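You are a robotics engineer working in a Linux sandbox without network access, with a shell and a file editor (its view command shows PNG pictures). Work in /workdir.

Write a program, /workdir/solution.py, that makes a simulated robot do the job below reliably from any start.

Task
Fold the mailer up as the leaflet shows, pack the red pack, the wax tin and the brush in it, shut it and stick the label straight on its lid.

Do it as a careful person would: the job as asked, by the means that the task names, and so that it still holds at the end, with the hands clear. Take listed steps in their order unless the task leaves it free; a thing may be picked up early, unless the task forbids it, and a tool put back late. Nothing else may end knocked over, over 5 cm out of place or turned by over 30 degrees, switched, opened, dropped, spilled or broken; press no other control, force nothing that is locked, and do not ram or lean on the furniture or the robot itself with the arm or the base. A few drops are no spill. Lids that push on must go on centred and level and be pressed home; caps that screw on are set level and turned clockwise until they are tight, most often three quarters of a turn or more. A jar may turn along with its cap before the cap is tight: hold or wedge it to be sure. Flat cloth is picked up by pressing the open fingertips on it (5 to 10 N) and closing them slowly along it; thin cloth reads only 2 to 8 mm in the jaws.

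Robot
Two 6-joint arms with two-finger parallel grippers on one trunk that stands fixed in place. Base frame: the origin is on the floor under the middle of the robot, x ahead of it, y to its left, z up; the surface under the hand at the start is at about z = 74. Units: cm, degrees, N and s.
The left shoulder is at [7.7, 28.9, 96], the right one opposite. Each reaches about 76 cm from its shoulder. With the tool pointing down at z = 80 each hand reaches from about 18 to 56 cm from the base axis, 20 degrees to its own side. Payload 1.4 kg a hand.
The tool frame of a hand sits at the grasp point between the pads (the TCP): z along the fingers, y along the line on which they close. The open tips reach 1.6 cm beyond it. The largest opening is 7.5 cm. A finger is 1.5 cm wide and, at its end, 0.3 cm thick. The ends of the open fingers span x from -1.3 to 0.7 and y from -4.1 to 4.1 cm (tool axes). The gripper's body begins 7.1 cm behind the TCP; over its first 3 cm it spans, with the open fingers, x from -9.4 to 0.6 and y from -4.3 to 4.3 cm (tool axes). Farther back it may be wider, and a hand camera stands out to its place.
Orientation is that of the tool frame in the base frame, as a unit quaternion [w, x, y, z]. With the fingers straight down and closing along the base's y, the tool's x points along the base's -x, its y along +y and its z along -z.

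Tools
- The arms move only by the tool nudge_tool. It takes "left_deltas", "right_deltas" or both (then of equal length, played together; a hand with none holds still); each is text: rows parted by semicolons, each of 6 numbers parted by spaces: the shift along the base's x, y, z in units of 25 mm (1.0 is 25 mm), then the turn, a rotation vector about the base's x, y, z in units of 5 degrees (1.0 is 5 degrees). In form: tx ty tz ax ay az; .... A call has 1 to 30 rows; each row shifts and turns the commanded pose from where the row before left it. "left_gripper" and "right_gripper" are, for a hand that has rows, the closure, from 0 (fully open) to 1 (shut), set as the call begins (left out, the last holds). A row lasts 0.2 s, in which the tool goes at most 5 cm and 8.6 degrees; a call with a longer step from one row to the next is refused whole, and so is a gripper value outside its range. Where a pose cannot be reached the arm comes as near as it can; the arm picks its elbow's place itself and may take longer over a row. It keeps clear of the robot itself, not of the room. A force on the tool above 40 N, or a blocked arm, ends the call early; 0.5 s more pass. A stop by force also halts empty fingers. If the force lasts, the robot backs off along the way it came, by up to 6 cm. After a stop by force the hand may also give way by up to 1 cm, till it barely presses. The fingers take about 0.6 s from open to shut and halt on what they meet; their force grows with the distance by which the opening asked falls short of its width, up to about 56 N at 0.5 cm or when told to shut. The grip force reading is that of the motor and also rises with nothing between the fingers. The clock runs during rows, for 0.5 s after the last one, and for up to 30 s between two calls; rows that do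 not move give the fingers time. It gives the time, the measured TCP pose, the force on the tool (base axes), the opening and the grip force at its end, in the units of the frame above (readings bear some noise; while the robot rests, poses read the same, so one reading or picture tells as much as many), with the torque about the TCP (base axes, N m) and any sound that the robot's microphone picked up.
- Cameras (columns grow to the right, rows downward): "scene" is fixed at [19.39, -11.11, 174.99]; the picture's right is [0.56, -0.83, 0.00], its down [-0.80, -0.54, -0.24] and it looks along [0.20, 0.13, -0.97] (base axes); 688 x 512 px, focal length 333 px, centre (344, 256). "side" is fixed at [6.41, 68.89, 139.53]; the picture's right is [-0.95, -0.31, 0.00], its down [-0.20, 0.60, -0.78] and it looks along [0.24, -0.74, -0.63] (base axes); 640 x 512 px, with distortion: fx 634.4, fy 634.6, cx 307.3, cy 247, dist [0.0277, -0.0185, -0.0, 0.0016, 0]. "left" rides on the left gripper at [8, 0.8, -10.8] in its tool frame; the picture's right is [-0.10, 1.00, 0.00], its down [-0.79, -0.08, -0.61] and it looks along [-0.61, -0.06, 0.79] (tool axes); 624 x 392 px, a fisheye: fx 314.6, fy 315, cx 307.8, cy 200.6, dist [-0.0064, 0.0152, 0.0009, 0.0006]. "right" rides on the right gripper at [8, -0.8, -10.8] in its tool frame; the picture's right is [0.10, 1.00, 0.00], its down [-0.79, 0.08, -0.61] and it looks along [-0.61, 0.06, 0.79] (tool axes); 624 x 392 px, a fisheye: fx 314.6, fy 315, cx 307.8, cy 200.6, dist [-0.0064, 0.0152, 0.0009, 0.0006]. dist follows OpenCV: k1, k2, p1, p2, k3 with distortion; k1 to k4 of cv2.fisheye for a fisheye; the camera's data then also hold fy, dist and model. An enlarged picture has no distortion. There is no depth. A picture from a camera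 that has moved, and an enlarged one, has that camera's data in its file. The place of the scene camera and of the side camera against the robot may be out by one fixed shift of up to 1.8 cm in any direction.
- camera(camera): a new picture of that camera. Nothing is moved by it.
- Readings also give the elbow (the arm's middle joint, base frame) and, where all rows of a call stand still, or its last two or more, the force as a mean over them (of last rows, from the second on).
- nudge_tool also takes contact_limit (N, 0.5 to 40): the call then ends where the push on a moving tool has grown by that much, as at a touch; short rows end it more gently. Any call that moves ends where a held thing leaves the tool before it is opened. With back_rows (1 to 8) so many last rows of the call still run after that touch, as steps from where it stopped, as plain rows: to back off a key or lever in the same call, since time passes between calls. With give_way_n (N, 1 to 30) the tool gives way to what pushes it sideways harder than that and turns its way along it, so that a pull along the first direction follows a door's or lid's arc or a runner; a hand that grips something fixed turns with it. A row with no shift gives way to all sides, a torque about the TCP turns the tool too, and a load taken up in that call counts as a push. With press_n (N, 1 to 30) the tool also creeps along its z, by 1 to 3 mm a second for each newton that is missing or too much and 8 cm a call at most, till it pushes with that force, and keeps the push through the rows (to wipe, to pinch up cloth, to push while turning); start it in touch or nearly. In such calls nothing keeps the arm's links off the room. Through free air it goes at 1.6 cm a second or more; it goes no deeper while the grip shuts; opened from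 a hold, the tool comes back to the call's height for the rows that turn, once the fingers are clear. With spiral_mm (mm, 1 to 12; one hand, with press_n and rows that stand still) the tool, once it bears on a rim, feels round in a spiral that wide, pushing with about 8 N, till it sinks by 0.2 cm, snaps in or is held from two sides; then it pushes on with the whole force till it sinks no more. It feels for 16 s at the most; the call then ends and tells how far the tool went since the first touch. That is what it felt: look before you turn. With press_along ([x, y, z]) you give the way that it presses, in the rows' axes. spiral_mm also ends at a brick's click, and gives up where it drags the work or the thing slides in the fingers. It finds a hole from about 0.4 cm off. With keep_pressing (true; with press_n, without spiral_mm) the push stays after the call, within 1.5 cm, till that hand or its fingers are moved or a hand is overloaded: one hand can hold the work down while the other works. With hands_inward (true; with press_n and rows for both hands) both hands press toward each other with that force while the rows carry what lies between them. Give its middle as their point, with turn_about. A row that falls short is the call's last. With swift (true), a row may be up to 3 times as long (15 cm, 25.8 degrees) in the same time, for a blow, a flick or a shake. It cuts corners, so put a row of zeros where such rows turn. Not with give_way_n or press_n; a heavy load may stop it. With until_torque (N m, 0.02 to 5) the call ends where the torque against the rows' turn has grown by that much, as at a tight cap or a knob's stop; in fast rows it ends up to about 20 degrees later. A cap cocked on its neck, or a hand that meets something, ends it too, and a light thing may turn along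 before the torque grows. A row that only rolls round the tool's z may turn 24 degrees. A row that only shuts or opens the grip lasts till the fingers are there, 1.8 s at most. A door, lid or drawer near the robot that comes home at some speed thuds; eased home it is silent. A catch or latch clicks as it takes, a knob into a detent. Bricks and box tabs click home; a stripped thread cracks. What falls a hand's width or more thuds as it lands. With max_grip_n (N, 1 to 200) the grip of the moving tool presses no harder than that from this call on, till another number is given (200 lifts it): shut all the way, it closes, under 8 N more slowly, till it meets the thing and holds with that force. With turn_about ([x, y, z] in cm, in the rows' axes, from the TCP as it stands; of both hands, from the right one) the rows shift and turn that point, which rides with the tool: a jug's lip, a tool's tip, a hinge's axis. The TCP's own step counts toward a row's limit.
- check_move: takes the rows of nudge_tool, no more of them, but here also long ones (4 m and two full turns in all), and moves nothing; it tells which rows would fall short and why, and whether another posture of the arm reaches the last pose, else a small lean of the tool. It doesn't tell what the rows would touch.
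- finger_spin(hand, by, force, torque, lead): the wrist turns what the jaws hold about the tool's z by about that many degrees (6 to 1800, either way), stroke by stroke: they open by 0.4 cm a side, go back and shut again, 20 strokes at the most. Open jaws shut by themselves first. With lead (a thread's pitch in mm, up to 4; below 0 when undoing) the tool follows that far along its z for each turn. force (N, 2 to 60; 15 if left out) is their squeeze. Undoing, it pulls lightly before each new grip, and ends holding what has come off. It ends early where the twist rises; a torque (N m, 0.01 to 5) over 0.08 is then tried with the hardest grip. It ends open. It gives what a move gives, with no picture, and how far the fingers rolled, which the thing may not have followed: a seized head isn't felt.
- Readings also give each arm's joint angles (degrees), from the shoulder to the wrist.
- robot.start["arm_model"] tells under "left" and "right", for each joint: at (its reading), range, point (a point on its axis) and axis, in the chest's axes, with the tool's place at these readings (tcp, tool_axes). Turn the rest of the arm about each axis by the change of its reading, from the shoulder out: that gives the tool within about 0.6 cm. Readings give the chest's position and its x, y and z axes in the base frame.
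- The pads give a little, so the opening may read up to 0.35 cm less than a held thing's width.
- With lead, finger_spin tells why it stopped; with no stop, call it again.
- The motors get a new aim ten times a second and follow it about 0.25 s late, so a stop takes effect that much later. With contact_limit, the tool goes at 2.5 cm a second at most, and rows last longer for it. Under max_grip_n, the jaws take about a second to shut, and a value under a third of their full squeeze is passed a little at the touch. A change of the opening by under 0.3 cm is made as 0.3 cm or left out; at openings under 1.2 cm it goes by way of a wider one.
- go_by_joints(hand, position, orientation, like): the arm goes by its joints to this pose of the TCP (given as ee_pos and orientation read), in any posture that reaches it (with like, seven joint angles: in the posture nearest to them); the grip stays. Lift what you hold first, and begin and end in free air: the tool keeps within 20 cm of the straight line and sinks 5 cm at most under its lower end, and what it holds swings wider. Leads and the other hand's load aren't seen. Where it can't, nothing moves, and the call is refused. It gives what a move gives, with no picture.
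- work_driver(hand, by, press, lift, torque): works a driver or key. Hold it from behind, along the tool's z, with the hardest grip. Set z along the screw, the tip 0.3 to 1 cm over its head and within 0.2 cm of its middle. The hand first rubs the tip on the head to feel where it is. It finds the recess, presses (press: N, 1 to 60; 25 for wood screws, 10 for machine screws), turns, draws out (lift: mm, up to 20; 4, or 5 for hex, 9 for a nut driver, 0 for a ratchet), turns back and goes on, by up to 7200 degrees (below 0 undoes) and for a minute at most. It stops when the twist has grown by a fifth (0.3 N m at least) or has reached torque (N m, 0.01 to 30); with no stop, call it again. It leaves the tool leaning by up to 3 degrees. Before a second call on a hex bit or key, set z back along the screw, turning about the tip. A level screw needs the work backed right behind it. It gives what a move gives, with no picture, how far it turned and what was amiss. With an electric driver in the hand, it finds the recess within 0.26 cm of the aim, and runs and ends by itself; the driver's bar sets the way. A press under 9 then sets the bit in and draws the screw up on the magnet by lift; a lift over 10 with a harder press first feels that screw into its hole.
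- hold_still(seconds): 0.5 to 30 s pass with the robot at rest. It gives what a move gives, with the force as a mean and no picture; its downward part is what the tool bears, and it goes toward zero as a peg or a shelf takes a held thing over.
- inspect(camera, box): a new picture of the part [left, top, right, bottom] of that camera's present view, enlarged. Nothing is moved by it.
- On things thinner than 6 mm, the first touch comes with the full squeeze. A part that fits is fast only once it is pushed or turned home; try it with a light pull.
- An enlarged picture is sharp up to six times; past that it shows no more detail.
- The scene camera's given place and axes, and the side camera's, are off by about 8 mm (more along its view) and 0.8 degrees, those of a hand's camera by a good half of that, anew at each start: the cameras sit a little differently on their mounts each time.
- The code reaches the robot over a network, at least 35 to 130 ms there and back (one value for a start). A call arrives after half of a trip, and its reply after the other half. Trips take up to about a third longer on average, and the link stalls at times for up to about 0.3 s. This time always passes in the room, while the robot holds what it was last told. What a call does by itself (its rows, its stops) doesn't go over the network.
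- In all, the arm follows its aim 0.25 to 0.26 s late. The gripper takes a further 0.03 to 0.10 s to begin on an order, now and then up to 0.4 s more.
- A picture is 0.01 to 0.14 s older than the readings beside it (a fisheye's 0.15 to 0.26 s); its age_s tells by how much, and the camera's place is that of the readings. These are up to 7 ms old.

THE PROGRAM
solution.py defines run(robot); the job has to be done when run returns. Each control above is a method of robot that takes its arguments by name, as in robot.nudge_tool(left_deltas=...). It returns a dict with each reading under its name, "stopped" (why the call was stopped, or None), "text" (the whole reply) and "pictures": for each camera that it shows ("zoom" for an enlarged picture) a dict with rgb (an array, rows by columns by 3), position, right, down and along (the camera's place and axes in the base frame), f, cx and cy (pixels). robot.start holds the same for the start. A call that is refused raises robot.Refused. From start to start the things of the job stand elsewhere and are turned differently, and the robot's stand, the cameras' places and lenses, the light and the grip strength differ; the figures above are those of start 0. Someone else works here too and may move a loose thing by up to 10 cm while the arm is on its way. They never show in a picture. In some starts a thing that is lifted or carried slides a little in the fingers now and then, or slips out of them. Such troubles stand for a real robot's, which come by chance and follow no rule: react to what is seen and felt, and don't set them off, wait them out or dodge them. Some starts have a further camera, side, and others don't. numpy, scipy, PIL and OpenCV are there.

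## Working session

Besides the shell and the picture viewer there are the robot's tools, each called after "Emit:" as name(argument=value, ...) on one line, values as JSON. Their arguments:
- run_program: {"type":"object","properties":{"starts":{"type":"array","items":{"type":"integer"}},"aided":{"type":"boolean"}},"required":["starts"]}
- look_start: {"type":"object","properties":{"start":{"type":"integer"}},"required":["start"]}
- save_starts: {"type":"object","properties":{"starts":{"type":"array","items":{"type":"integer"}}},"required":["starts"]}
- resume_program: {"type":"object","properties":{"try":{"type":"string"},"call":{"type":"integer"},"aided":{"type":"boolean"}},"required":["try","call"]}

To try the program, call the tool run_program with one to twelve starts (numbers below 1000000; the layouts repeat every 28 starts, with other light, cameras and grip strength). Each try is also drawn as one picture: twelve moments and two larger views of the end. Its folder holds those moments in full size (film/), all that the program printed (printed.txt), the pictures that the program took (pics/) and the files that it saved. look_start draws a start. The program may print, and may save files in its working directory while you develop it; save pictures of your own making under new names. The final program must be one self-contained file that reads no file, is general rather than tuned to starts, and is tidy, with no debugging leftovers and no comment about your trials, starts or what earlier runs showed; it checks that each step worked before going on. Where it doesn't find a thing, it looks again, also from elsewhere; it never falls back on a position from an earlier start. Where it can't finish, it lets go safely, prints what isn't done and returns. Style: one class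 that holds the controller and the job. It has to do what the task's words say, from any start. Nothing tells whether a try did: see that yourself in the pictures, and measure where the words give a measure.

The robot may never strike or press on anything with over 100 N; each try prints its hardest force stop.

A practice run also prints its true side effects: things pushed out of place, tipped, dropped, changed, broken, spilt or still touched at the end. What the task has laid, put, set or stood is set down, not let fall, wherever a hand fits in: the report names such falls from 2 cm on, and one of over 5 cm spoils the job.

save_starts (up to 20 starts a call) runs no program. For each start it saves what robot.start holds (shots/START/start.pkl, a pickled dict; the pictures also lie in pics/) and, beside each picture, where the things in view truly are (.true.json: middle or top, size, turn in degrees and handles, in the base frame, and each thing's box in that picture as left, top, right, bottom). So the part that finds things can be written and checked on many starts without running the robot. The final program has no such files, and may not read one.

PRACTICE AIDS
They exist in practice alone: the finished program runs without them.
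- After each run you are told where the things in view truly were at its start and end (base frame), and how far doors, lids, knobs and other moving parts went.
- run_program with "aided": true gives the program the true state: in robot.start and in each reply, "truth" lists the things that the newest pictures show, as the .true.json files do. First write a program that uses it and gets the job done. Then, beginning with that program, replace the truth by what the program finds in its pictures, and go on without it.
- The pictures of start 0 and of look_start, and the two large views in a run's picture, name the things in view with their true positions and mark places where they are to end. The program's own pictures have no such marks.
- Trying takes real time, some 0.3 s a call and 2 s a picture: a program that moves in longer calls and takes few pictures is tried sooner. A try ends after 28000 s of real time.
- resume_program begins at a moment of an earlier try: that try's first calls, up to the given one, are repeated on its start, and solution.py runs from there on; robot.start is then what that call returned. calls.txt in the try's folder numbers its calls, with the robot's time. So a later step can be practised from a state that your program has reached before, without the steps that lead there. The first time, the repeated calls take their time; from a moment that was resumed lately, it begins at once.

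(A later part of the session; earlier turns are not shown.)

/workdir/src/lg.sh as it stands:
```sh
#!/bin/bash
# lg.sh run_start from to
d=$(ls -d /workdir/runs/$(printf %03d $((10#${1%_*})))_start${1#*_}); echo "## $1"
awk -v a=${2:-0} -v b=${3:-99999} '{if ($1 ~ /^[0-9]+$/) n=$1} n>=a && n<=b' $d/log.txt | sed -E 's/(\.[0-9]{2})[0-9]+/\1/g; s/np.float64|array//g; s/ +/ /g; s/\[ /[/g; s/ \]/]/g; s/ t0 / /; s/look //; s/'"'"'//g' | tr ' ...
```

```bash
cd /workdir/src && cat see.py plan.py harness.py
```

```text
    # Seeing

    def view(self, name, points=None):
        """A new picture of a camera, enlarged around the points if any are given."""
        hidden = [cloud for arm in self.arms.values() for cloud in robot_cover(arm, self.where(arm), arm.name == name)]
        if name in HANDS:
            return make_view(self.robot.camera(camera=name)["pictures"][name], self.camera(self.arms[name]), hidden)
        if points is None:
            picture = self.robot.camera(camera=name)["pictures"][name]
        else:
            whole = self.robot.start["pictures"][name]
            pixels = project(whole, self.scene_error @ camera_pose(whole), points)
            size = vec(*whole["rgb"].shape[1::-1])
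            low = np.clip(pixels.min(0) - 0.05 * whole["f"], 0, size - 60)
            high = np.clip(pixels.max(0) + 0.05 * whole["f"], low + 60, size)
            picture = self.robot.inspect(camera=name, box=[int(x) for x in (*low, *high)])["pictures"]["zoom"]
        return make_view(picture, self.scene_error @ camera_pose(picture), hidden)

    def camera(self, arm):
        return self.where(arm) @ shifted(arm.mount, arm.errors[6:12])

    def look(self, *names):
        """Measure where the mailer is and how it is folded; the named folds have been worked on."""
        views = [self.view(name, self.mailer_points(self.box)) for name in self.cameras]
        place, names = place_of(self.box), ("base", "back wall", *names)
        fit = fit_mailer(views, [place], self.folds, names)
        if fit.share < 0.8:
            places = place + block((0, -5, 5, -10, 10), (0, -5, 5, -10, 10), (0, -20, 20))
            names += ("front wall", "left outer wall", "right outer wall", "lid")
            fit = max(fit, fit_mailer(views, places, self.folds, names), key=lambda fit: fit.share)
        if fit.share < 0.55 or fit.count < 40:
            raise Trouble("the mailer cannot be made out")
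        self.box, self.folds = fit.box, fit.folds
        return fit

    def find_blank(self):
        for arm in self.arms.values():
            self.travel(arm, pose((33, 30 * arm.side, 97), lean(arm, 60, 3)), 7.5)
        places = block(np.arange(20, 51, 5), np.arange(-15, 26, 5), np.arange(-40, 41, 20))
        self.box = on_table(*search_mailer([self.view(name) for name in ("scene", *HANDS)], places, self.folds))

    def calibrate(self):
        """Learn the errors of both arms and their cameras from views of the flat blank."""
        self.find_blank()
        sightings, pictures, rims = [], {name: [] for name in HANDS}, mailer_rims({})
        for arm, poses in ((self.left, STUDY_POSES), (self.right, STUDY_POSES), (self.left, STUDY_POSES[1:3])):
            self.park(self.other(arm))
            for x, y, z, *angles in poses:
                try:
                    self.travel(arm, pose((max(self.box[0, 3], 31) + x, self.box[1, 3] + arm.side * y, TABLE + z), lean(arm, *angles)))
                except Trouble:
                    continue
                view = self.view(arm.name)
                fit = place_camera(view, carry(self.box, rims), 10 if len(pictures[arm.name]) < 2 else 4)
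                if fit.count > 50 and fit.share > 0.8:
                    doubt = 0.1 * np.linalg.inv(fit.weight + 1e-4 * np.eye(6)) + np.diag(np.repeat([0.05, 0.1], 3) ** 2)
                    sightings.append((arm, arm.angles, arm.way, inverse(self.box) @ fit.camera, np.linalg.cholesky(np.linalg.inv(doubt)).T))
                    pictures[arm.name].append(view.picture)
                    if len(pictures[arm.name]) in (1, 2, 3, 6):
                        self.solve_errors(sightings)
            if len(pictures[arm.name]) < 7 or sightings[-1][0] is not arm:
                raise Trouble("the %s camera did not see the mailer well enough" % arm.name)
            arm.tips = find_fingertips(pictures[arm.name], shifted(arm.mount, arm.errors[6:12]))
            misfit = self.solve_errors(sightings)
        self.log('calibrated', misfit, len(sightings))
        if misfit > 2:
            raise Trouble("the views of the mailer do not agree")
        self.calibrate_scene()
        self.park(self.left)
        self.calibrate_scene()

    def calibrate_scene(self):
        rims = carry(self.box, mailer_rims(self.folds))
        view = self.view("scene", rims[:, 0])
        fit = place_camera(view, rims, 2)
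        self.log('scene', fit.count, fit.share, fit.terms)
        if fit.count > 100 and fit.share > 0.8:
            self.scene_error = fit.camera @ inverse(camera_pose(view.picture))
            self.cameras = ("scene", *HANDS)

    def solve_errors(self, sightings):
        loads = [weight_torques(arm, angles) for arm, angles, *_ in sightings]

        def misses(terms):
            box, errors = on_table(*terms[:3]), dict(zip(HANDS, terms[3:].reshape(2, -1)))
            found = [(errors[name] - ERROR_MEAN) / ERROR_SPREAD for name in HANDS]
            mounts = {name: shifted(arm.mount, errors[name][6:12]) for name, arm in self.arms.items()}
            for (arm, angles, way, camera, weight), load in zip(sightings, loads):
                found.append(weight @ difference(true_pose(arm, angles, way, errors[arm.name], load) @ mounts[arm.name], box @ camera))
            for name, arm in self.arms.items():
                if arm.tips is not None:
                    found.append((project(self.robot.start["pictures"][name], mounts[name], FINGER_ENDS) - arm.tips).ravel())
            return np.concatenate(found)

        best = least_squares(misses, np.r_[place_of(self.box), self.left.errors, self.right.errors], loss="soft_l1", f_scale=2, ftol=1e-3)
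        self.box, (self.left.errors, self.right.errors) = on_table(*best.x[:3]), best.x[3:].reshape(2, -1)
        return np.sqrt(np.mean(best.fun ** 2))

    def scan(self, arm):
        views = []
        for x, y, yaw in SURVEY_POSES:
            try:
                self.travel(arm, pose((x, y * arm.side, 95), lean(arm, yaw, 10)), 7.5, max_grip_n=200)
            except Trouble:
                continue
            views.append(self.view(arm.name))
        self.park(arm)
        return views

    def survey(self):
        """Find the label feeder, the leaflet and the things to pack."""
        views = self.scan(self.left) + self.scan(self.right) + [self.view(name) for name in self.cameras[:-2]]
        left = GRID[..., 1] > self.box[1, 3] + 8
        for name in ("label feeder", *ITEMS):
            frame = find_thing(views, name, ~left if name in ITEMS else left & (GRID[..., 0] > 22))
            if frame is not None:
                self.things[name] = frame
        self.bare = top_view(views, "table", 0) > 0.5
        self.things["leaflet"] = find_leaflet(views, self.box)

    def hover(self, arm, point):
        """Bring a hand over a point, with its camera on it."""
        obstacles, heading = self.obstacles(arm), heading_of(point - arm.points[0])
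        for distance in (11, 17):
            for yaw, pitch in ((0, np.clip(point[0] - 42, 5, 25)), (40, 5), (80, 5), (0, 40), (40, -15), (80, -15)):
                rotation = lean(arm, yaw - arm.side * heading, pitch)
                goal = pose(point - rotation @ (-0.5, 0, distance), rotation)
                angles = self.postures(arm, goal)
                if angles is not None and angles[2] < 140 and room(arm, angles, 7.5, obstacles) > 2:
                    return self.travel(arm, goal, 7.5, max_grip_n=200)

    def locate(self, name):
        """Look at an item from close by; if it is not there any more, look for it all over the table."""
        arm = self.right
        for _ in range(4):
            frame = None
            if name in self.things:
                self.hover(arm, carry(self.things[name], UP))
                frame = find_thing([self.view(arm.name)], name, np.linalg.norm(GRID - self.things[name][:3, 3], axis=-1) < 14)
            if frame is not None and np.hypot(*(frame - self.things[name])[:2, 3]) < 2.5:
                self.things[name] = frame
                return
            self.things.pop(name, None)
            if frame is None:
                frame = find_thing(self.scan(arm) + [self.view(camera) for camera in self.cameras[:-2]], name, True)
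            if frame is not None:
                self.things[name] = frame
        raise Trouble("the %s was not found" % name)

    # Making room, and packing

    def mailer_points(self, box):
        return carry(box, np.vstack([carry(panel_frame(name, self.folds), panel_points(name)) for name in PANELS]))

    def stage_poses(self, stage, box):
        for names, u, v, z, *angles in STAGES[stage][1]:
            for arm in map(self.arms.get, names):
                rotation = lean(arm, *angles)
                yield arm, box @ pose(vec(u, arm.side * v, z) - rotation @ TIP, rotation)

    def choose_place(self, stage):
        """The least cost and its place for the mailer at a stage: clear of what must stay, and in easy reach of both arms."""
        fixed = np.vstack([carry(self.things["label feeder"], solid_points("label feeder")), CHEST]
                          + [carry(self.things["leaflet"], solid_points("leaflet") + (0, side, 0)) for side in (-20, 20)])
        tree, card, best = KDTree(fixed), self.mailer_points(np.eye(4))[::3], (np.inf, None)
        places = np.vstack([place_of(self.box), block(np.arange(27, 44), np.arange(-26, 13), np.arange(-20, 31, 10))])
        costs = (places - STAGES[stage][0]) ** 2 @ vec(0.15, 0.04, 0.015)
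        costs[0] -= 3
        for index in np.argsort(costs):
            cost, box = costs[index], on_table(*places[index])
            if cost >= best[0]:
                break
            poses = list(self.stage_poses(stage, box))
            margin = 1.8 if index else 0.3
            if tree.query(carry(box, card), distance_upper_bound=2)[0].min() < margin:
                continue
            if any(clearance(arm.side, tool, 2, fixed) < 0.7 * margin for arm, tool in poses):
                continue
            for arm, tool in poses:
                angles = self.postures(arm, tool, 0.15) if cost < best[0] else None
                cost += np.inf if angles is None else 0.04 * max(0, angles[2] - 140) ** 2
            if cost < best[0]:
                best = cost, places[index]
        if best[0] > 0: self.log('place', stage, *best)
        return best

    def make_room(self, stage):
        """Choose the mailer's place for a stage and set aside the items that would be in the way."""
        _, place = self.choose_place(stage)
        if place is None:
            raise Trouble("there is no room to work on the %s" % stage)
        swept = [self.mailer_points(on_table(*stop)) for stop in np.linspace(place_of(self.box), place, 6)]
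        swept = np.vstack(swept + [hand_corners(arm.side, tool, 4) for arm, tool in self.stage_poses(stage, on_table(*place))])
        tree = KDTree(swept[swept[:, 2] < TABLE + 4, :2])
        ahead = [name for name in ITEMS if name in self.things and tree.query(carry(self.things[name], SOLIDS[name])[:, :2])[0].min() < 1.8]
        for name in sorted(ahead, key=lambda name: self.things[name][0, 3]):
            self.carry_item(name, lambda: self.spare_places(name, swept))
        return place

    def spare_places(self, name, taken):
        """Free places on the table for an item, the handiest first."""
        taken = np.vstack([taken] + [carry(frame, solid_points(other)) for other, frame in self.things.items() if other != name])
        spots = GRID[::4, ::4][ndimage.minimum_filter(self.bare, 17)[::4, ::4]][:, :2]
        spots = spots[KDTree(taken[:, :2]).query(spots)[0] > 7.5]
        spots = sorted(spots, key=lambda spot: np.hypot(*(spot - (53, -36))))
        return [on_table(*spot, heading_of(spot - self.right.points[0, :2])) for spot in spots[:30] + spots[30:210:6]]

    def choose_grasp(self, name, targets, pitches):
        """A hold on an item with which the right arm can take it up and set it on one of the targets."""
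        arm, frame = self.right, self.things[name]
        width, obstacles = min(7.5, 2 * SOLIDS[name][:, 1].max() + 2.8), self.obstacles(arm, name)
        for shift, skew in product((0, 1.7, -1.7), (0, 18, -18)) if pitches is PITCHES else [(0, 0)]:
            options = []
            for spin, pitch, roll in block(skew + np.arange(0, 360, 30 if name == "wax tin" else 180), pitches, (0, -12, 12)):
                rotation = lean(arm, 0, pitch, roll)
                grasp = pose((0.95 + abs(roll) / 40) * UP - rotation @ (-0.25, 0, 1.3), rotation)
                tool = frame @ pose((shift, 0, 0), turn((0, 0, spin))) @ grasp
                gap = clearance(arm.side, tool, width, CHEST)
                angles = self.postures(arm, tool, 0.08) if gap > 0.8 else None
                if angles is not None and room(arm, angles, width, obstacles[obstacles[:, 0] > 16]) > 0:
                    options.append((abs(roll) + abs(pitch - 30) / 5 + abs(angles[5]) / 20 + max(0, angles[2] - 135) + 15 / gap, tool, grasp))
            for _, tool, grasp in sorted(options, key=lambda option: option[0])[:6]:
                for target in targets:
                    if self.postures(arm, target @ grasp, 0.08) is not None:
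                        return tool, target, grasp, width
        return None

    def carry_item(self, name, targets, pitches=PITCHES, height=4):
        """Take an item up and set it down on one of `targets()`, by way of a spare place if no one hold suits both."""
        arm = self.right
        for _ in range(6):
            self.locate(name)
            direct = self.choose_grasp(name, targets(), pitches)
            plan = direct or self.choose_grasp(name, self.spare_places(name, self.mailer_points(self.box)), PITCHES)
            if plan is None:
                break
            tool, target, grasp, width = plan
            try:
                self.travel(arm, pose(UP) @ tool @ pose(-2.5 * UP), width, max_grip_n=200, within=0.2)
                self.go(arm, tool, 5)
                self.jaws(arm, 0, 14 if name == "red pack" else 28)
                size = 2 * SOLIDS[name][:, 1].max()
                self.held(arm, size - 0.7, size + 0.35)
                del self.things[name]
                self.go(arm, pose(UP) @ tool @ pose(-3.5 * UP), 8)
                self.travel(arm, pose(height * UP) @ target @ grasp, extra=1.5, within=0.2)
                self.go(arm, pose(1.2 * UP) @ target @ grasp, 6)
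                self.go(arm, pose(0.1 * UP) @ target @ grasp, 3)
                self.held(arm, size - 0.7, size + 0.6)
                self.things[name] = target
            except Trouble:
                direct = None
            self.jaws(arm, arm.width + 1)
            self.rise(arm, height)
            if direct:
                return
        raise Trouble("the %s could not be moved" % name)

    def pack(self):
        self.park(self.left)
        for name, v in zip(ITEMS, (5, -0.5, -5.5)):
            self.look("back wall", "lid", "tuck flap")
            self.carry_item(name, lambda: [self.box @ pose((0.3, v, CARD))], (32, 38), 8)


import pickle, glob, time, traceback
np.set_printoptions(precision=2,suppress=True,linewidth=200)
TM={}
class Dev(MailerJob):
    def __init__(s,robot,resume=None):
        MailerJob.__init__(s,robot); s.n=0; s.truth={}; s.fresh={}; s.told={}; s.tbox=None; s.start0=None
        class W:
            start=robot.start
            def __getattr__(w,k):
                f=getattr(robot,k)
                if k=='Refused': return f
                def g(**a):
                    s.n+=1; t=time.time(); r=f(**a); TM[k]=round(TM.get(k,0)+time.time()-t,1); s.note(r)
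                    for l in r['text'].split('\n'):
                        if 'heard' in l: s.log('SOUND',l[:80])
                    return r
                return g
        s.robot=W(); s.note(robot.start)
        if resume:
            d=glob.glob('/workdir/runs/%s*'%resume[0])[0]
            s.__dict__.update(pickle.load(open(d+'/state%d.pkl'%resume[1],'rb'))); s.left,s.right=s.arms.values(); s.take(robot.start)
            W.start=pickle.load(open(d+'/start.pkl','rb'))
        pickle.dump(dict(W.start),open('start.pkl','wb'))
    def save(s):
        pickle.dump({k:v for k,v in s.__dict__.items() if k not in('robot','reply')},open('state%d.pkl'%s.n,'wb'))
    def log(s,*a):
        with open('log.txt','a') as f: print(s.n,*a,file=f)
    def note(s,r):
        F={t['name']:t for t in r.get('truth') or []}; s.fresh.update(F); s.truth.update(F)
        if 'mailer' in F: s.tbox=on_table(*F['mailer']['centre'][:2],F['mailer']['yaw']+90)
        elif all('mailer %s wall top'%h in F for h in HANDS):
            a,c=[np.array(F['mailer %s wall top'%h]['centre']) for h in HANDS]; d=a-c
            if min(a[2],c[2])>80: s.tbox=on_table(*(a+c)[:2]/2,np.degrees(np.arctan2(-d[0],d[1])))
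    def view(s,name,*a,**k):
        v=MailerJob.view(s,name,*a,**k)
        with open('views.pkl','ab') as f: pickle.dump(dict(n=s.n,name=name,picture={**v.picture,'rgb':cv2.imencode('.jpg',v.picture['rgb'][...,::-1],[1,95,cv2.IMWRITE_JPEG_SAMPLING_FACTOR,0x111111])[1]},camera=v.camera,seen=np.packbits(v.seen>0),box=s.box,folds=dict(s.folds),things=dict(s.things),tbox=s.tbox,truth=s.truth,fresh=s.fresh,asked=getattr(s,'asked',None),G=getattr(s,'G',None)),f)
        return v
    def ts(s):
        F={n[7:]:t['now'] for n,t in s.truth.items() if 'now' in t}; m=s.fresh.get('mailer',{})
        return '%s t%s '%(place_of(s.G@s.tbox).round(1),m.get('tilt','?'))+' '.join(''.join(w[0] for w in n.split()).upper()+'=%.0f'%a for n,a in sorted(F.items()) if abs(a-s.told.get(n,0))>1.9 and not s.told.update({n:a}))
    def peek(s,tag):
        if not s.PEEK: return
        s.fresh={}
        for c in HANDS: s.view(c)
        s.log(tag,s.left.width,s.right.width,s.ts()); s.save()
    PEEK=True
    def look(s,*names):
        s.fresh={}; s.asked=names
        try: fit=MailerJob.look(s,*names)
        finally: s.asked=None
        ab=lambda n:''.join(w[0] for w in n.split()).upper()
        if s.tbox is None: s.log('look',place_of(s.box).round(1),'s%.2f'%fit.share,*['%s=%.0f'%(ab(n),a) for n,a in s.folds.items() if abs(a-s.told.get(n,0))>3 and not s.told.update({n:a})])
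        else:
            T={n[7:]:t['now'] for n,t in s.fresh.items() if 'now' in t}; e=place_of(inverse(s.G@s.tbox)@s.box)
            s.log('look',s.ts(),*['ERR',e.round(1)]*bool(np.abs(e/(.45,.45,2.5)).max()>1),*['s%.2f'%fit.share]*bool(fit.share<.85),*['%s?%.0f/%.0f'%(ab(n),s.folds[n],a) for n,a in T.items() if abs(s.folds[n]-a)>(4 if n in names+('back wall',) else 15)])
        s.save()
    def calibrate(s):
        MailerJob.calibrate(s); s.G=s.box@inverse(s.tbox) if s.tbox is not None else None
    def send(s,orders,*a,**k):
        try: return MailerJob.send(s,orders,*a,**k)
        except Trouble as e: s.log('STOP',s.left.angles[2].round(),s.right.angles[2].round(),[f.name for f in traceback.extract_stack()[-7:-2]]); raise
def _init(e,*a):
    Exception.__init__(e,*a)
    with open('log.txt','a') as f: print('  Trouble',str(e)[:100],traceback.extract_stack()[-3].name,file=f)
Trouble.__init__=_init
def run(robot):
    try: go(robot)
    except Exception as e: print('FAILED',repr(e)[:200],[(f.name,f.lineno) for f in traceback.extract_tb(e.__traceback__)[1:]])
    print(TM,round(time.process_time()))
```

```bash
cd /workdir/src && cat finish.py; cat v1.py; ./lg.sh 98_19 0 420 | sed 's/|/\n/g' | grep -v "place\|slid" | cut -c1-220 | head -50
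```

```text
    # Shutting and labelling

    def hold_tuck(self, arm):
        """Take the tuck flap, and hold the lid upright and the mailer down."""
        def spot(u, z):
            return self.at((u, arm.side * 4.5, z), lean(arm, 90, 35))

        u = carry(panel_frame("tuck flap", self.folds), (26.5, 0, 0))[0]
        self.travel(arm, spot(u, 25), 5, max_grip_n=200, within=0.25)
        self.go(arm, spot(u, 19.8))
        self.go(arm, spot(5.65, 19.8), grip=2)
        self.jaws(arm, 0)
        self.held(arm, 0.1, 0.7)
        self.go(arm, spot(5.65, 19.6), 3, 7)
        self.folds.update({"lid": 0, "tuck flap": 0})

    def wing_spot(self, arm, u, v):
        return self.at((u, arm.side * v, 11.8), lean(arm, 90, 60 - 6 * arm.side), (-0.5, -arm.side * 2.7, 1.55))

    def pinch_wing(self, arm):
        """Wrap a wing of the upright lid around with one finger, and pinch it to the lid."""
        self.travel(arm, self.wing_spot(arm, 8.5, 12), 5.4, max_grip_n=200, within=0.3)
        self.go(arm, [self.wing_spot(arm, *point) for point in ((4.5, 12), (2.1, 11.3), (1.5, 9), (2, 7.2), (2.9, 6.3))], 5)
        self.jaws(arm, 0, 40)
        self.held(arm, 0.38, 1.3)
        self.folds[arm.name + " lid wing"] = 170

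    def leave_wing(self, arm):
        self.jaws(arm, 5.4)
        self.go(arm, [self.wing_spot(arm, 2.5, 8.5), self.wing_spot(arm, 2.5, 12)], 8)
        self.folds[arm.name + " lid wing"] = 92

    def crease_tuck(self, arm):
        grasp = inverse(self.box) @ self.aimed(arm)

        def spot(tilt):
            return self.box @ about(vec(5.65, 0, 17.1), (0, -tilt, 0)) @ grasp

        top = self.reach_of(arm, spot, range(20, 66, 3))
        self.go(arm, [spot(tilt) for tilt in np.linspace(0, top, 8)], 6)
        self.peek('bent %d' % top)
        self.go(arm, [spot(tilt) for tilt in np.linspace(top, top / 2, 4)], 8)
        self.let_go(arm, 3, 5)

    def shut_lid(self):
        """Lead the lid down with its tuck flap bent under, so that the flap enters behind the front wall."""
        arm, other, rotation = self.left, self.right, lean(self.left, 90, 32)

        def flap(lid, tuck=116):
            return panel_frame("tuck flap", {"back wall": 90, "lid": lid, "tuck flap": tuck})

        def spot(lid, tuck=116):
            return self.at(carry(flap(lid, tuck), (25.9, 0.5, 0)), turn((0, -0.6 * max(0, lid - 33), 0)) @ rotation, (0.3, -2, 1.55))

        def backstop(u):
            return self.at((u, -1, 4), lean(other, 90, 35), (0.3, 4.05, 1.55))

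        self.travel(arm, spot(0, 5), 4, within=0.3)
        self.guide(arm, [spot(0, tuck) for tuck in (40, 60, 78, 98)])
        self.peek('e98')
        self.let_go(other, 5.4, 7)
        self.guide(arm, [spot(lid) for lid in (0, 13, 20, 28, 35)])
        self.peek('t35')
        self.folds.update({"lid": 33, "tuck flap": 110, "left lid wing": 92, "right lid wing": 92})
        self.travel(other, backstop(8.5), 7.5, within=0.3)
        self.go(other, backstop(6.5), 4)
        for lid in (42, 49, 55, 61, 66, 71):
            self.go(arm, spot(lid), 3, flap(lid)[:3, :3] @ vec(1.2, 0, 5))
            self.peek('t%d' % lid)
        self.go(arm, pose((-0.5, 0, -1)) @ self.where(arm), 3, 4)
        self.go(arm, self.at((-0.5, 0.5, 7.2), rotation, (0.3, 2.75, 1.55)), 3, 5, 5.5)
        self.rise(arm, 5)
        self.folds.update({"lid": 80, "tuck flap": 95})
        self.go(other, backstop(9), 4)
        self.rise(other, 10)
        self.stand_by(other)
        self.stand_by(arm)
        self.look("lid")

    def press_lid(self):
        arm = self.left
        self.travel(arm, self.at((-3.5, 0, 8.5 + 10 * cos_sin(self.folds["lid"])[0]), lean(arm, 30, 20)), 0, max_grip_n=200)
        for force in (4, 14):
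            self.go(arm, self.at((-3.5, 0, 6.6), lean(arm, 30, 20)), 4, force)
        self.rise(arm, 4)
        self.stand_by(arm)
        self.folds.update({"lid": 90, "tuck flap": 88})
        self.look("lid")

    def shut(self):
        def left_wing():
            self.hold_tuck(self.right)
            self.pinch_wing(self.left)
            self.leave_wing(self.left)
            self.let_go(self.right, 4, up=6)
            self.overlook("lid", "tuck flap", "left lid wing")

        def right_wing():
            self.hold_tuck(self.left)
            self.pinch_wing(self.right)
            self.go(self.right, self.aimed(self.right), press=4)

        self.overlook("lid", "tuck flap")
        self.insist("the lid's left wing is not folded", left_wing, lambda: self.folds["left lid wing"] > 80)
        self.insist("the lid's right wing is not folded", right_wing, lambda: self.folds["right lid wing"] > 80)
        self.crease_tuck(self.left)
        self.look("tuck flap")
        self.shut_lid()
        self.insist("the lid is not shut", self.press_lid, lambda: self.folds["lid"] > 87)

    def reaches(self, arm, tool, width):
        angles = self.postures(arm, tool, 0.05) if clearance(arm.side, tool, width, CHEST) > 0.7 else None
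        return angles is not None and angles[2] < 149

    def plan_label(self):
        """The handiest way to take the label and lay it on the lid: the hand, its two orientations and the mailer's place."""
        seat, feeder = self.things["label feeder"] @ LABEL_SEAT, carry(self.things["label feeder"], solid_points("label feeder"))
        places, lid = [place_of(self.box)] + [vec(42, -5, yaw) for yaw in (0, -14, -24, -34, -44)], block(range(-6, 7), range(-10, 11), LID)

        @lru_cache(None)
        def takes(name, *angles):
            arm, tools = self.arms[name], [seat @ tip_at((u, 0, z), label_hold(*angles)) for u, z in ((-3.5, -0.8), (-3.8, 2), (-1, 5))]
            return clearance(arm.side, tools[0], 3, feeder, 2) > 0.3 and all(map(partial(self.reaches, arm), tools, (3, 3, 0)))

        @lru_cache(None)
        def lays(name, index, *angles):
            arm, tools = self.arms[name], [tip_at((u, 0, LID + z), label_hold(*angles)) for u, z in ((-2.2, 0.9), (-6, 2.5), (-0.8, 7))]
            boxes = [on_table(*places[index] + (0, 0, yaw)) for yaw in ((5, -5) if index else (0,))]
            return (clearance(arm.side, tools[0], 1.4, lid, 2) > 0.3
                    and all(self.reaches(arm, box @ tool, 1.4) for box in boxes for tool in tools))

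        options = product((("left", 1), ("left", -1), ("right", -1)), range(-60, 61, 15), (40, 50, 60, 68, 75, 82), (40, 54, 68), range(len(places)))
        costs = {(name, flip, skew, take, lay, index): (skew / 20 + self.arms[name].side / 2) ** 2 + ((take - 45) / 14) ** 2 + lay / 14 + 2 * np.sqrt(index)
                 for (name, flip), skew, take, lay, index in options}
        for name, flip, skew, take, lay, index in sorted(costs, key=costs.get):
            if takes(name, take, skew, flip) and lays(name, index, lay, skew, flip):
                self.log('label plan', name, flip, skew, take, lay, places[index])
                return self.arms[name], label_hold(take, skew, flip), label_hold(lay, skew, flip), places[index]
        raise Trouble("the label cannot be reached")

    def take_label(self, arm, rotation):
        """Get one finger under the label's free end, pinch it and peel it off."""
        def spots(*points):
            return [self.things["label feeder"] @ LABEL_SEAT @ tip_at((u, 0, z), rotation) for u, z in points]

        self.travel(arm, *spots((-3.8, 2.5)), 4, max_grip_n=200, within=0.2)
        self.go(arm, spots((-3.5, -0.8)), 4, within=0.2)
        self.peek('under')
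        self.go(arm, spots((-3.1, 0)), 1, grip=0, max_grip_n=30, rest=5)
        self.jaws(arm, 0)
        self.peek('pinched')
        self.go(arm, spots((-2.6, 2), (-1, 5)), 3, rest=0)
        with suppress(Trouble):
            self.go(arm, spots((0, 7.5)), 3, rest=0)
            self.go(arm, spots((1, 10)), 3)
        self.peek('peeled')

    def dab_spot(self, arm, u, v, height):
        return self.at((u, v, LID + height), turn((0, 15, 0)) @ lean(arm, 80, 30), (0.3, 0, 1.55))

    def lay_label(self, arm, rotation):
        """Lay the label on the lid, far end first; the other hand holds that end down while this one lets go."""
        other, mend = self.other(arm), np.eye(4)

        def spots(*points):
            return [self.box @ mend @ tip_at((u, 0, LID + z), rotation) for u, z in points]

        self.travel(arm, *spots((-0.8, 10)), extra=2, within=0.2)
        self.go(arm, spots((-0.8, 5.7), (-1.2, 3.7), (-1.8, 2.2), (-2.4, 0.8)), 3, within=0.2)
        self.travel(other, self.dab_spot(other, 3.4, 3 * other.side, 4), 0, max_grip_n=200)
        self.look()
        for _ in range(3):
            place = find_label([self.view(other.name)], self.box @ pose((0, 0, LID + 0.6), turn((0, 8, 0))))
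            self.log('label', place)
            if place is None:
                raise Trouble("the label did not come off the feeder")
            if abs(place[0]) < 0.5 and abs(place[1]) < 1 and abs(place[2]) < 2:
                break
            mend = inverse(pose((*place[:2], 0), turn((0, 0, place[2])))) @ mend
            self.go(arm, spots((-2.4, 0.8)), 3, within=0.2)
        self.go(other, self.dab_spot(other, 3.4, place[1], 2), within=0.2)
        self.go(other, self.dab_spot(other, 3.4, place[1], 0), 3, 6)
        self.jaws(arm, 1.4)
        self.go(arm, spots((-3.6, 1.4), (-5, 1.8), (-6, 2.5)), 2)
        with suppress(Trouble):
            self.go(arm, spots((-7.5, 3.2)), 2)
        self.peek('left it')
        self.stand_by(arm)
        for u in (2, 0.6, -0.8, -2.2, -3.5):
            self.rise(other, 1)
            self.go(other, self.dab_spot(other, u, place[1], 1.2), rest=0)
            self.go(other, self.dab_spot(other, u, place[1], 0), 3, 6)
        self.rise(other, 5)

    def label(self):
        self.hover(self.left, (self.things["label feeder"] @ LABEL_SEAT)[:3, 3])
        self.things["label feeder"] = fit_solid([self.view("left")], "label feeder", [place_of(self.things["label feeder"])])[0]
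        for _ in range(4):
            arm, take, lay, place = self.plan_label()
            if np.allclose(place, place_of(self.box)):
                break
            self.slide(place)
        self.stand_by(self.right)
        if arm is self.right:
            self.travel(self.left, pose((16, 62, 102), lean(self.left, -60, 5)))
        self.take_label(arm, take)
        self.lay_label(arm, lay)
        self.overlook()
        place = find_label([self.view(name) for name in HANDS], self.box @ pose(LID * UP))
        self.log('label', place)
        if place is None or abs(place[2]) > 6:
            raise Trouble("the label is not straight on the lid")
# v1.py run from to [cams] [n] [scale] [overlay]
from lib import *
a=sys.argv[1:]+[None]*7
R=[d for d in recs(a[0]) if int(a[1])<=d['n']<=int(a[2]) and d['name'][0] in (a[3] or 'lrs')]
ims=[]
for d in R:
    v=mk(d)
    if a[6]: ims.append(draw(v))
    else:
        im=v.picture['rgb'].copy(); cv2.putText(im,'%d %s'%(d['n'],d['name']),(5,25),0,.9,(255,255,0),2); ims.append(im)
show(ims,int(a[4] or 3),float(a[5] or .7)); print(len(ims))
## 98_19
60 calibrated 1.03 26
61 scene 207 0.99 [-0.49 -0.75 0.78 0.55 -0.23 -0.82]
63 scene 273 0.99 [0.1 -0.32 -0.08 0.19 0.06 -0.1]
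63 DONE calibrate
86 DONE survey
92 held right 3.29
96 held right 3.29
104 held right 4.87
109 held right 4.87
129 [31. 2.5 -5.9] 
140 nip left back ear -0.83 -2.14 0.07 0.23
142 w -0.22
149 [30.7 1.5 -6.9] LBE=14
 Trouble the red pack was not found carry_item
216 [30.7 1.5 -6.9] 
 Trouble the red pack was not found carry_item
283 [30.7 1.5 -6.9] 
 Trouble the red pack was not found carry_item
350 [30.7 1.5 -6.9] 
 Trouble the red pack was not found carry_item
417 [30.7 1.5 -6.9] 
 Trouble the red pack was not found carry_item
```

```bash
cd /workdir/src && cat sight.py; cat lib.py
```

```text
GRID = np.stack(np.meshgrid(np.arange(12, 78, 0.5), np.arange(-52, 66, 0.5), TABLE, indexing="ij"), -1)[:, :, 0]


def sample(image, pixels):
    return ndimage.map_coordinates(image, [pixels[..., 1], pixels[..., 0]], order=1, mode="constant")


def fill(image, pixels, value=1):
    cv2.fillPoly(image, [np.round(np.clip(pixels, -5000, 5000) * 16).astype(np.int32)], value, shift=4)
    return image


def make_view(picture, camera, hidden=()):
    """A picture with its colours measured against the table's, and `card`: 1 on cardboard, -1 off it, 0 where unsure."""
    rgb = cv2.GaussianBlur(picture["rgb"].astype(np.float32), (0, 0), 0.8) + 8
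    some = rgb[::4, ::4].reshape(-1, 3)
    plain = some[np.ptp(np.log(some), axis=1) < 0.24]
    plain = plain[plain[:, 1] > max(70, 0.5 * np.percentile(some[:, 0], 95))]
    red, green, blue = np.moveaxis(rgb / (np.median(plain, 0) if len(plain) > 100 else np.percentile(some[:, 0], 95)), 2, 0)
    card = np.clip(np.log(red / blue) / 0.23 - 1, -1, 1)
    sure = (np.abs(np.log(red * blue / green ** 2) + 0.1) < 0.35) & (red > np.where(card > 0, 0.2, 0.55))
    view = SimpleNamespace(picture=picture, camera=camera, red=red, green=green, blue=blue, maps={},
                           card=(card * sure).astype(np.float32), seen=np.ones(card.shape, np.float32))
    if picture.get("model") == "fisheye":
        view.seen = cv2.circle(0 * view.seen, (int(picture["cx"]), int(picture["cy"])), int(picture["f"]), 1, -1)
    for points in hidden:
        view.seen[solid_mask(view, points) > 0] = 0
    view.card *= np.maximum(view.seen, (card > 0) & (red > 0.45))
    return view


@lru_cache(None)
def panel_rim(name):
    """Points around a panel of the flat blank, each followed by one just outside, one farther along and one above."""
    outline = PANELS[name].outline
    if cv2.contourArea(outline.astype(np.float32), True) < 0:
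        outline = outline[::-1]
    rim = []
    for a, b in zip(outline, np.roll(outline, -1, 0)):
        along = np.r_[unit(b - a), 0]
        for point in np.linspace(a, b, int(np.linalg.norm(b - a) / 0.6) + 1, endpoint=False):
            rim.append(np.r_[point, CARD / 2] + CARD / 2 * np.array([0 * UP, np.cross(along, UP), along, UP]))
    return np.array(rim)


def mailer_rims(folds):
    return np.vstack([carry(panel_frame(name, folds), panel_rim(name)) for name in PANELS])


def mailer_mask(view, pixels):
    mask = np.zeros(view.card.shape, np.uint8)
    for outline in np.split(pixels, np.cumsum([len(panel_rim(name)) for name in PANELS])[:-1]):
        fill(mask, outline)
    return mask


def covered(evidence, mask):
    return cv2.mean(evidence, mask)[0] * cv2.countNonZero(mask)


def pixel_size(view, point):
    return np.linalg.norm(point - view.camera[:3, 3]) / view.picture["f"]


def mailer_score(views, frame, rims):
    """Square centimetres of cardboard, less those of other things, that the mailer would cover in the views."""
    points = carry(frame, rims[:, 0])
    return sum(covered(view.card, mailer_mask(view, project(view.picture, view.camera, points))) * pixel_size(view, frame[:3, 3]) ** 2
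               for view in views)


def find_edges(view, camera, rims, reach):
    """For the rim points on the silhouette, how many pixels farther out the cardboard really ends."""
    pixels = project(view.picture, camera, rims)
    out, along, above = np.moveaxis(pixels[:, 1:] - pixels[:, :1], 1, 0)
    normals = unit(along[:, ::-1] * (1, -1))
    normals *= np.sign((normals * out).sum(1))[:, None]
    facing = np.sign(((rims[:, 3] - rims[:, 0]) * (camera[:3, 3] - rims[:, 0])).sum(1))
    pixels = pixels[:, 0] + above * facing[:, None]
    mask = mailer_mask(view, pixels).astype(np.float32)
    chosen = np.flatnonzero((sample(1 - mask, pixels[:, None] + normals[:, None] * vec(3, 6)[:, None]).min(1) > 0.9)
                            & (sample(mask, pixels - 4 * normals) > 0.9))
    offsets = np.arange(-reach - 4, reach + 4.1, 0.5)
    profiles = sample(view.card, pixels[chosen, None] + normals[chosen, None] * offsets[:, None])
    windows = np.lib.stride_tricks.sliding_window_view(profiles, 17, axis=1)
    strength = np.minimum(windows[..., :4].mean(2), -windows[..., -4:].mean(2)) + 0.25 * (windows[..., 6] - windows[..., 10])
    best = (strength - 0.1 * np.abs(offsets[8:-8]) / reach).argmax(1)
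    found = strength.max(1) > 0.6
    windows = windows[np.arange(len(best)), best][found]
    high, low = windows[:, :3].mean(1), windows[:, -3:].mean(1)
    misses = offsets[best[found]] - 0.25 + 0.5 * (windows.sum(1) - 17 * low) / np.maximum(high - low, 0.5)
    telling = (np.abs(profiles[:, [0, -1]]).min(1) > 0.5) | found
    return chosen[found], normals[chosen[found]], misses, telling.sum()


def fit_outline(views, model, spread, reaches=(1.2, 0.8, 0.5, 0.3, 0.25)):
    """Fit the terms of `model(view, terms)`, which gives a camera pose and rim points, to the cardboard's edges."""
    terms, prior = np.zeros(len(spread)), np.diag(np.asarray(spread, float) ** -2)
    for reach in reaches:
        slopes, misses, telling = [], [], 0
        for view in views:
            camera, rims = model(view, terms)
            size = pixel_size(view, rims[:60, 0].mean(0))
            chosen, normals, miss, count = find_edges(view, camera, rims, max(2, round(reach / size)))
            models = [model(view, terms + step) for step in np.vstack([0 * terms, 0.01 * np.eye(len(terms))])]
            across = np.array([(project(view.picture, camera, rims[chosen, 0]) * normals).sum(1) for camera, rims in models])
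            slopes.append((across[1:] - across[0]).T / 0.01 * size)
            misses.append(miss * size)
            telling += count
        slopes, misses, step = np.vstack(slopes), np.concatenate(misses), 0 * terms
        for _ in range(5):
            weighted = slopes.T / (1 + ((misses - slopes @ step) / (reach / 3)) ** 2) / 0.15 ** 2
            step = np.linalg.solve(weighted @ slopes + prior, weighted @ misses - prior @ terms)
        terms = terms + step
    return SimpleNamespace(terms=terms, weight=weighted @ slopes, count=len(misses), share=len(misses) / max(telling, 1))


def place_camera(view, rims, doubt):
    """Where a camera must be to see the mailer as it does, with its aim in doubt by some degrees."""
    points, outside = rims[::4, 0], rims[::4, 0] + 8 * (rims[::4, 1] - rims[::4, 0])
    free = sample(mailer_mask(view, project(view.picture, view.camera, rims[:, 0])), project(view.picture, view.camera, outside)) == 0
    pairs = np.array([points + 0.6 * (points - outside), points - 0.6 * (points - outside)])[:, free]
    soft = cv2.GaussianBlur(view.card, (0, 0), 3)
    steps = np.linspace(-doubt, doubt, 2 * int(min(doubt + 2, 6)) + 1)
    cameras = [view.camera @ pose(rotation=turn(angles)) for angles in block(steps, steps, steps[::2])]
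    start = max(cameras, key=lambda camera: vec(1, -1) @ sample(soft, project(view.picture, camera, pairs)).sum(1))
    fit = fit_outline([view], lambda view, terms: (shifted(start, terms), rims), np.repeat([1.2, doubt / 2], 3), (1.5, 1.2, 0.8, 0.5, 0.3, 0.25))
    fit.camera = shifted(start, fit.terms)
    return fit


def search_mailer(views, places, folds):
    """The place near one of those given at which the mailer's shape best covers the cardboard in the views."""
    rims = mailer_rims(folds)

    def score(place):
        return mailer_score(views, on_table(*place), rims)

    return max((climb(score, start, (2, 2, 8)) for start in sorted(places, key=score)[-4:]), key=lambda found: found[1])[0]


def fit_mailer(views, places, folds, loose):
    """The mailer's place and folds in the views; the `loose` folds may be at any angle, the others are nearly known."""
    folds, place = dict(folds), places[0]
    for starts in (places, None):
        place = search_mailer(views, [place] if starts is None else starts, folds)
        for name in loose:
            angles = np.r_[folds[name], 0, folds["back wall"]] if name == "base" else np.r_[folds[name], np.arange(-12, 125, 6)]
            folds[name] = max(angles, key=lambda angle: mailer_score(views, on_table(*place), mailer_rims({**folds, name: angle}))
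                              - 0.01 * abs(angle - angles[0]))

    def state(terms):
        return on_table(*place + terms[:3]), {name: folds[name] + change for name, change in zip(PANELS, terms[3:])}

    @lru_cache(None)
    def rims(*terms):
        box, angles = state(terms)
        return carry(box, mailer_rims(angles))

    def model(view, terms):
        errors = terms[3 + len(PANELS):].reshape(-1, 6)[[other is view for other in views]][0]
        return shifted(view.camera, errors), rims(*terms[:3 + len(PANELS)])

    spread = [2, 2, 8] + [12 if name in loose else 0.7 for name in PANELS] + [0.1, 0.1, 0.1, 0.25, 0.25, 0.25] * len(views)
    fit = fit_outline(views, model, spread)
    fit.box, fit.folds = state(fit.terms)
    return fit


def find_fingertips(pictures, mount):
    """Pixels of the two open fingertips, which stay put in all pictures of a hand's camera."""
    brightness = np.percentile([picture["rgb"][..., 0] for picture in pictures], 70, axis=0)
    tips = []
    for left, top in project(pictures[0], mount, FINGER_ENDS).astype(int) - 20:
        patch = cv2.resize(brightness[top:top + 40, left:left + 40], None, fx=4, fy=4)
        dark = np.argwhere(patch <= (patch[0].mean() + np.percentile(patch, 3)) / 2)
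        tips.append((dark[dark[:, 0] < dark[0, 0] + 8].mean(0)[::-1] + 0.5) / 4 - 0.5 + (left, top))
    return np.array(tips)


def climb(score, start, steps, rounds=4):
    """Pattern search for the terms with the highest score."""
    terms, steps = np.array(start, float), np.diag(steps).astype(float)
    best = score(terms)
    while rounds:
        trials = terms + np.vstack([steps, -steps])
        scores = [score(trial) for trial in trials]
        if max(scores) > best:
            terms, best = trials[np.argmax(scores)], max(scores)
        else:
            steps, rounds = steps / 2, rounds - 1
    return terms, best


def evidence(view, name):
    """For each pixel, from -1 to 1, how much it looks like the named thing; 0 where it is hidden."""
    if name not in view.maps:
        redness, warmth = np.log(view.red / view.green), np.log(view.red / view.blue)
        dark = np.minimum((0.5 - np.maximum(view.red, view.green)) / 0.08, (redness + 0.3) / 0.1)
        likeness = {
            "red pack": lambda: np.minimum((redness - 0.55) / 0.2, (redness - 0.7 * warmth) / 0.1),
            "wax tin": lambda: np.minimum((-redness - 0.28) / 0.12, (warmth - redness) / 0.06),
            "brush": lambda: np.minimum(np.maximum(dark, (redness - 0.3) / 0.05), (0.2 + 0.6 * warmth - redness) / 0.1),
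            "label feeder": lambda: np.where(view.green > 1.15, 0, dark + 0.6),
            "label": lambda: np.minimum((view.blue - 0.8) / 0.2, (0.3 - warmth) / 0.2),
            "leaflet": lambda: (warmth - 0.07) / 0.05 * (view.red > 0.5),
            "table": lambda: np.minimum((0.15 - np.abs(warmth) - np.abs(redness)) / 0.05, (view.green - 0.55) / 0.1),
        }[name]()
        view.maps[name] = (np.clip(likeness, -1, 1) * view.seen).astype(np.float32)
    return view.maps[name]


def top_view(views, name, height):
    """The share of the views in which each place of GRID, at this height, looks like the named thing."""
    found, seen = 0, 0.3
    for view in views:
        points = GRID + UP * height
        pixels = project(view.picture, view.camera, points)
        rays = view.camera[:3, 3] - points
        weight = sample(view.seen, pixels) * unit(rays)[..., 2] ** 2 * (rays @ view.camera[:3, 2] < 0)
        found, seen = found + weight * (sample(evidence(view, name), pixels) + 1) / 2, seen + weight
    return found / seen


def solid_mask(view, points):
    mask = np.zeros(view.card.shape, np.uint8)
    points = points[unit(points - view.camera[:3, 3]) @ view.camera[:3, 2] > 0.25]
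    if len(points) < 3:
        return mask
    return fill(mask, cv2.convexHull(project(view.picture, view.camera, points).astype(np.float32))[:, 0])


def fit_solid(views, name, places, floor=0.0):
    """The best of the places for a loose thing, refined, and how much more it looks like the thing there than around."""
    body, label = solid_points(name) + UP * floor, carry(LABEL_SEAT, LABEL)

    def total(place, points, kind=None):
        return sum(covered(evidence(view, kind) if kind else view.seen, solid_mask(view, carry(on_table(*place), points))) for view in views)

    def score(place):
        return total(place, body, name) + (3 * total(place, label, "label") if name == "label feeder" else 0)

    place, best = climb(score, max(places, key=score), (1, 1, 10), 5)
    wider = body * (1.6, 1.6, 1)
    around = (total(place, wider, name) - total(place, body, name)) / (total(place, wider) - total(place, body) + 1)
    return on_table(*place), ((best - 100) / (total(place, body) + 100) - around) / 2


def find_thing(views, name, allowed, floor=0.0):
    """Where a loose thing stands among the allowed places of GRID, or None."""
    size = SOLIDS[name].max(0)
    found = top_view(views, name, size[2] - 0.3 + floor)
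    radius = np.linalg.norm(block(*[np.arange(-9, 9.1, 0.5)] * 2, 0), axis=1).reshape(37, 37)
    inside, ring = radius < size[1], np.abs(radius - 1.2 * size[0] - 1.2) < 0.5
    score = cv2.filter2D(found, -1, inside / inside.sum() - 1.5 * ring / ring.sum()) * allowed
    peaks = np.argwhere((score == ndimage.maximum_filter(score, 13)) & (score > 0.1))
    fits = [fit_solid(views, name, block(*GRID[i, j, :2], np.arange(-90, 90, 20)), floor)
            for i, j in sorted(peaks, key=lambda peak: score[tuple(peak)])[-3:]]
    frame, share = max(fits, key=lambda fit: fit[1], default=(None, 0))
    return frame if share > 0.25 else None


def find_leaflet(views, box):
    """Where the leaflet stands behind the blank."""
    for view in views:
        evidence(view, "leaflet")[mailer_mask(view, project(view.picture, view.camera, carry(box, mailer_rims({})[:, 0]))) > 0] = -1
    return fit_solid(views, "leaflet", block(box[0, 3] + np.arange(28, 50, 5), np.arange(-24, 25, 8), (-20, 0, 20)))[0]


def find_label(views, frame):
    """How far the label on the lid is shifted and turned from the given frame, or None."""
    def score(place):
        points = carry(frame @ pose((*place[:2], 0), turn((0, 0, place[2]))), LABEL)
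        return -np.mean([covered(view.card, solid_mask(view, points)) * pixel_size(view, frame[:3, 3]) ** 2 for view in views])

    place, best = climb(score, np.zeros(3), (0.6, 0.6, 6), 5)
    return place if best > 4 and np.abs(place[:2]).max() < 3.5 else None


def robot_cover(arm, tool, own):
    """Clouds of points whose hulls cover what an arm hides, from its own camera or from another."""
    fingers = [part.points for part in hand_parts(arm.side, round(arm.width, 1))[:6]]
    clouds = [carry(tool, (points[:, None] + block((0, 0.4), (-0.25, 0.4), (0, 0.3)) * vec(1, np.sign(points[:, 1].mean()), 1)).reshape(-1, 3))
              for points in fingers]
    clouds.append(carry(tool, block((-9.4, -4, 0.6), np.linspace(-7.5, 7.5, 5), (-9, -5))))
    if not own:
        spikes = unit(block(*[(-1, 0, 1)] * 3))
        clouds += [ball[:3] + spikes * (ball[3] + 1) for ball in np.vstack([arm_balls(arm, arm.angles), hand_balls(tool)[8:]])]
    return clouds + [block((4, 16.7), arm.side * (y + vec(0, 2.5, 5)), (79.2, 86.2)) for y in range(0, 42, 4)]
import pickle,sys,time,glob
for f in('geo','model','sight','const'): exec(open(f'/workdir/src/{f}.py').read())
sys.path.append('/workdir/dev'); from u import mont
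np.set_printoptions(precision=2,suppress=True,linewidth=200)
def rundir(r): 
    a=str(r).split('_'); return sorted(glob.glob('/workdir/runs/%s_start%s'%('*' if a[0]=='l' else '%03d'%int(a[0]),a[1] if a[1:] else '*')))[-1]
def recs(r):
    f=open(rundir(r)+'/views.pkl','rb'); o=[]
    while f.peek(1): o.append(pickle.load(f))
    return o
def mk(d):
    p=dict(d['picture']); p['rgb']=cv2.imdecode(p['rgb'],1)[...,::-1].copy(); v=make_view(p,d['camera'])
    v.seen*=np.unpackbits(d['seen'])[:v.card.size].reshape(v.card.shape); v.card*=np.maximum(v.seen,(v.card>0)&(v.red>.45)); v.d=d; return v
def draw(v,box=None,folds=None,ev=False):
    d=v.d; im=v.picture['rgb'].copy() if ev is False else np.repeat((np.clip(v.card if ev is True else ev,-1,1)*127+128).astype(np.uint8)[...,None],3,2)
    box=d['box'] if box is None else box
    if box is not None:
        for q in project(v.picture,v.camera,carry(box,mailer_rims(d['folds'] if folds is None else folds)[:,0])): cv2.circle(im,tuple(np.clip(q,-9,999).round().astype(int)),1,(255,0,255))
    cv2.putText(im,'%d %s'%(d['n'],d['name']),(5,25),0,.9,(255,255,0),2); return im
def show(ims,n=3,k=.7): mont(ims,'/workdir/tmp/a.png',n,k)
```

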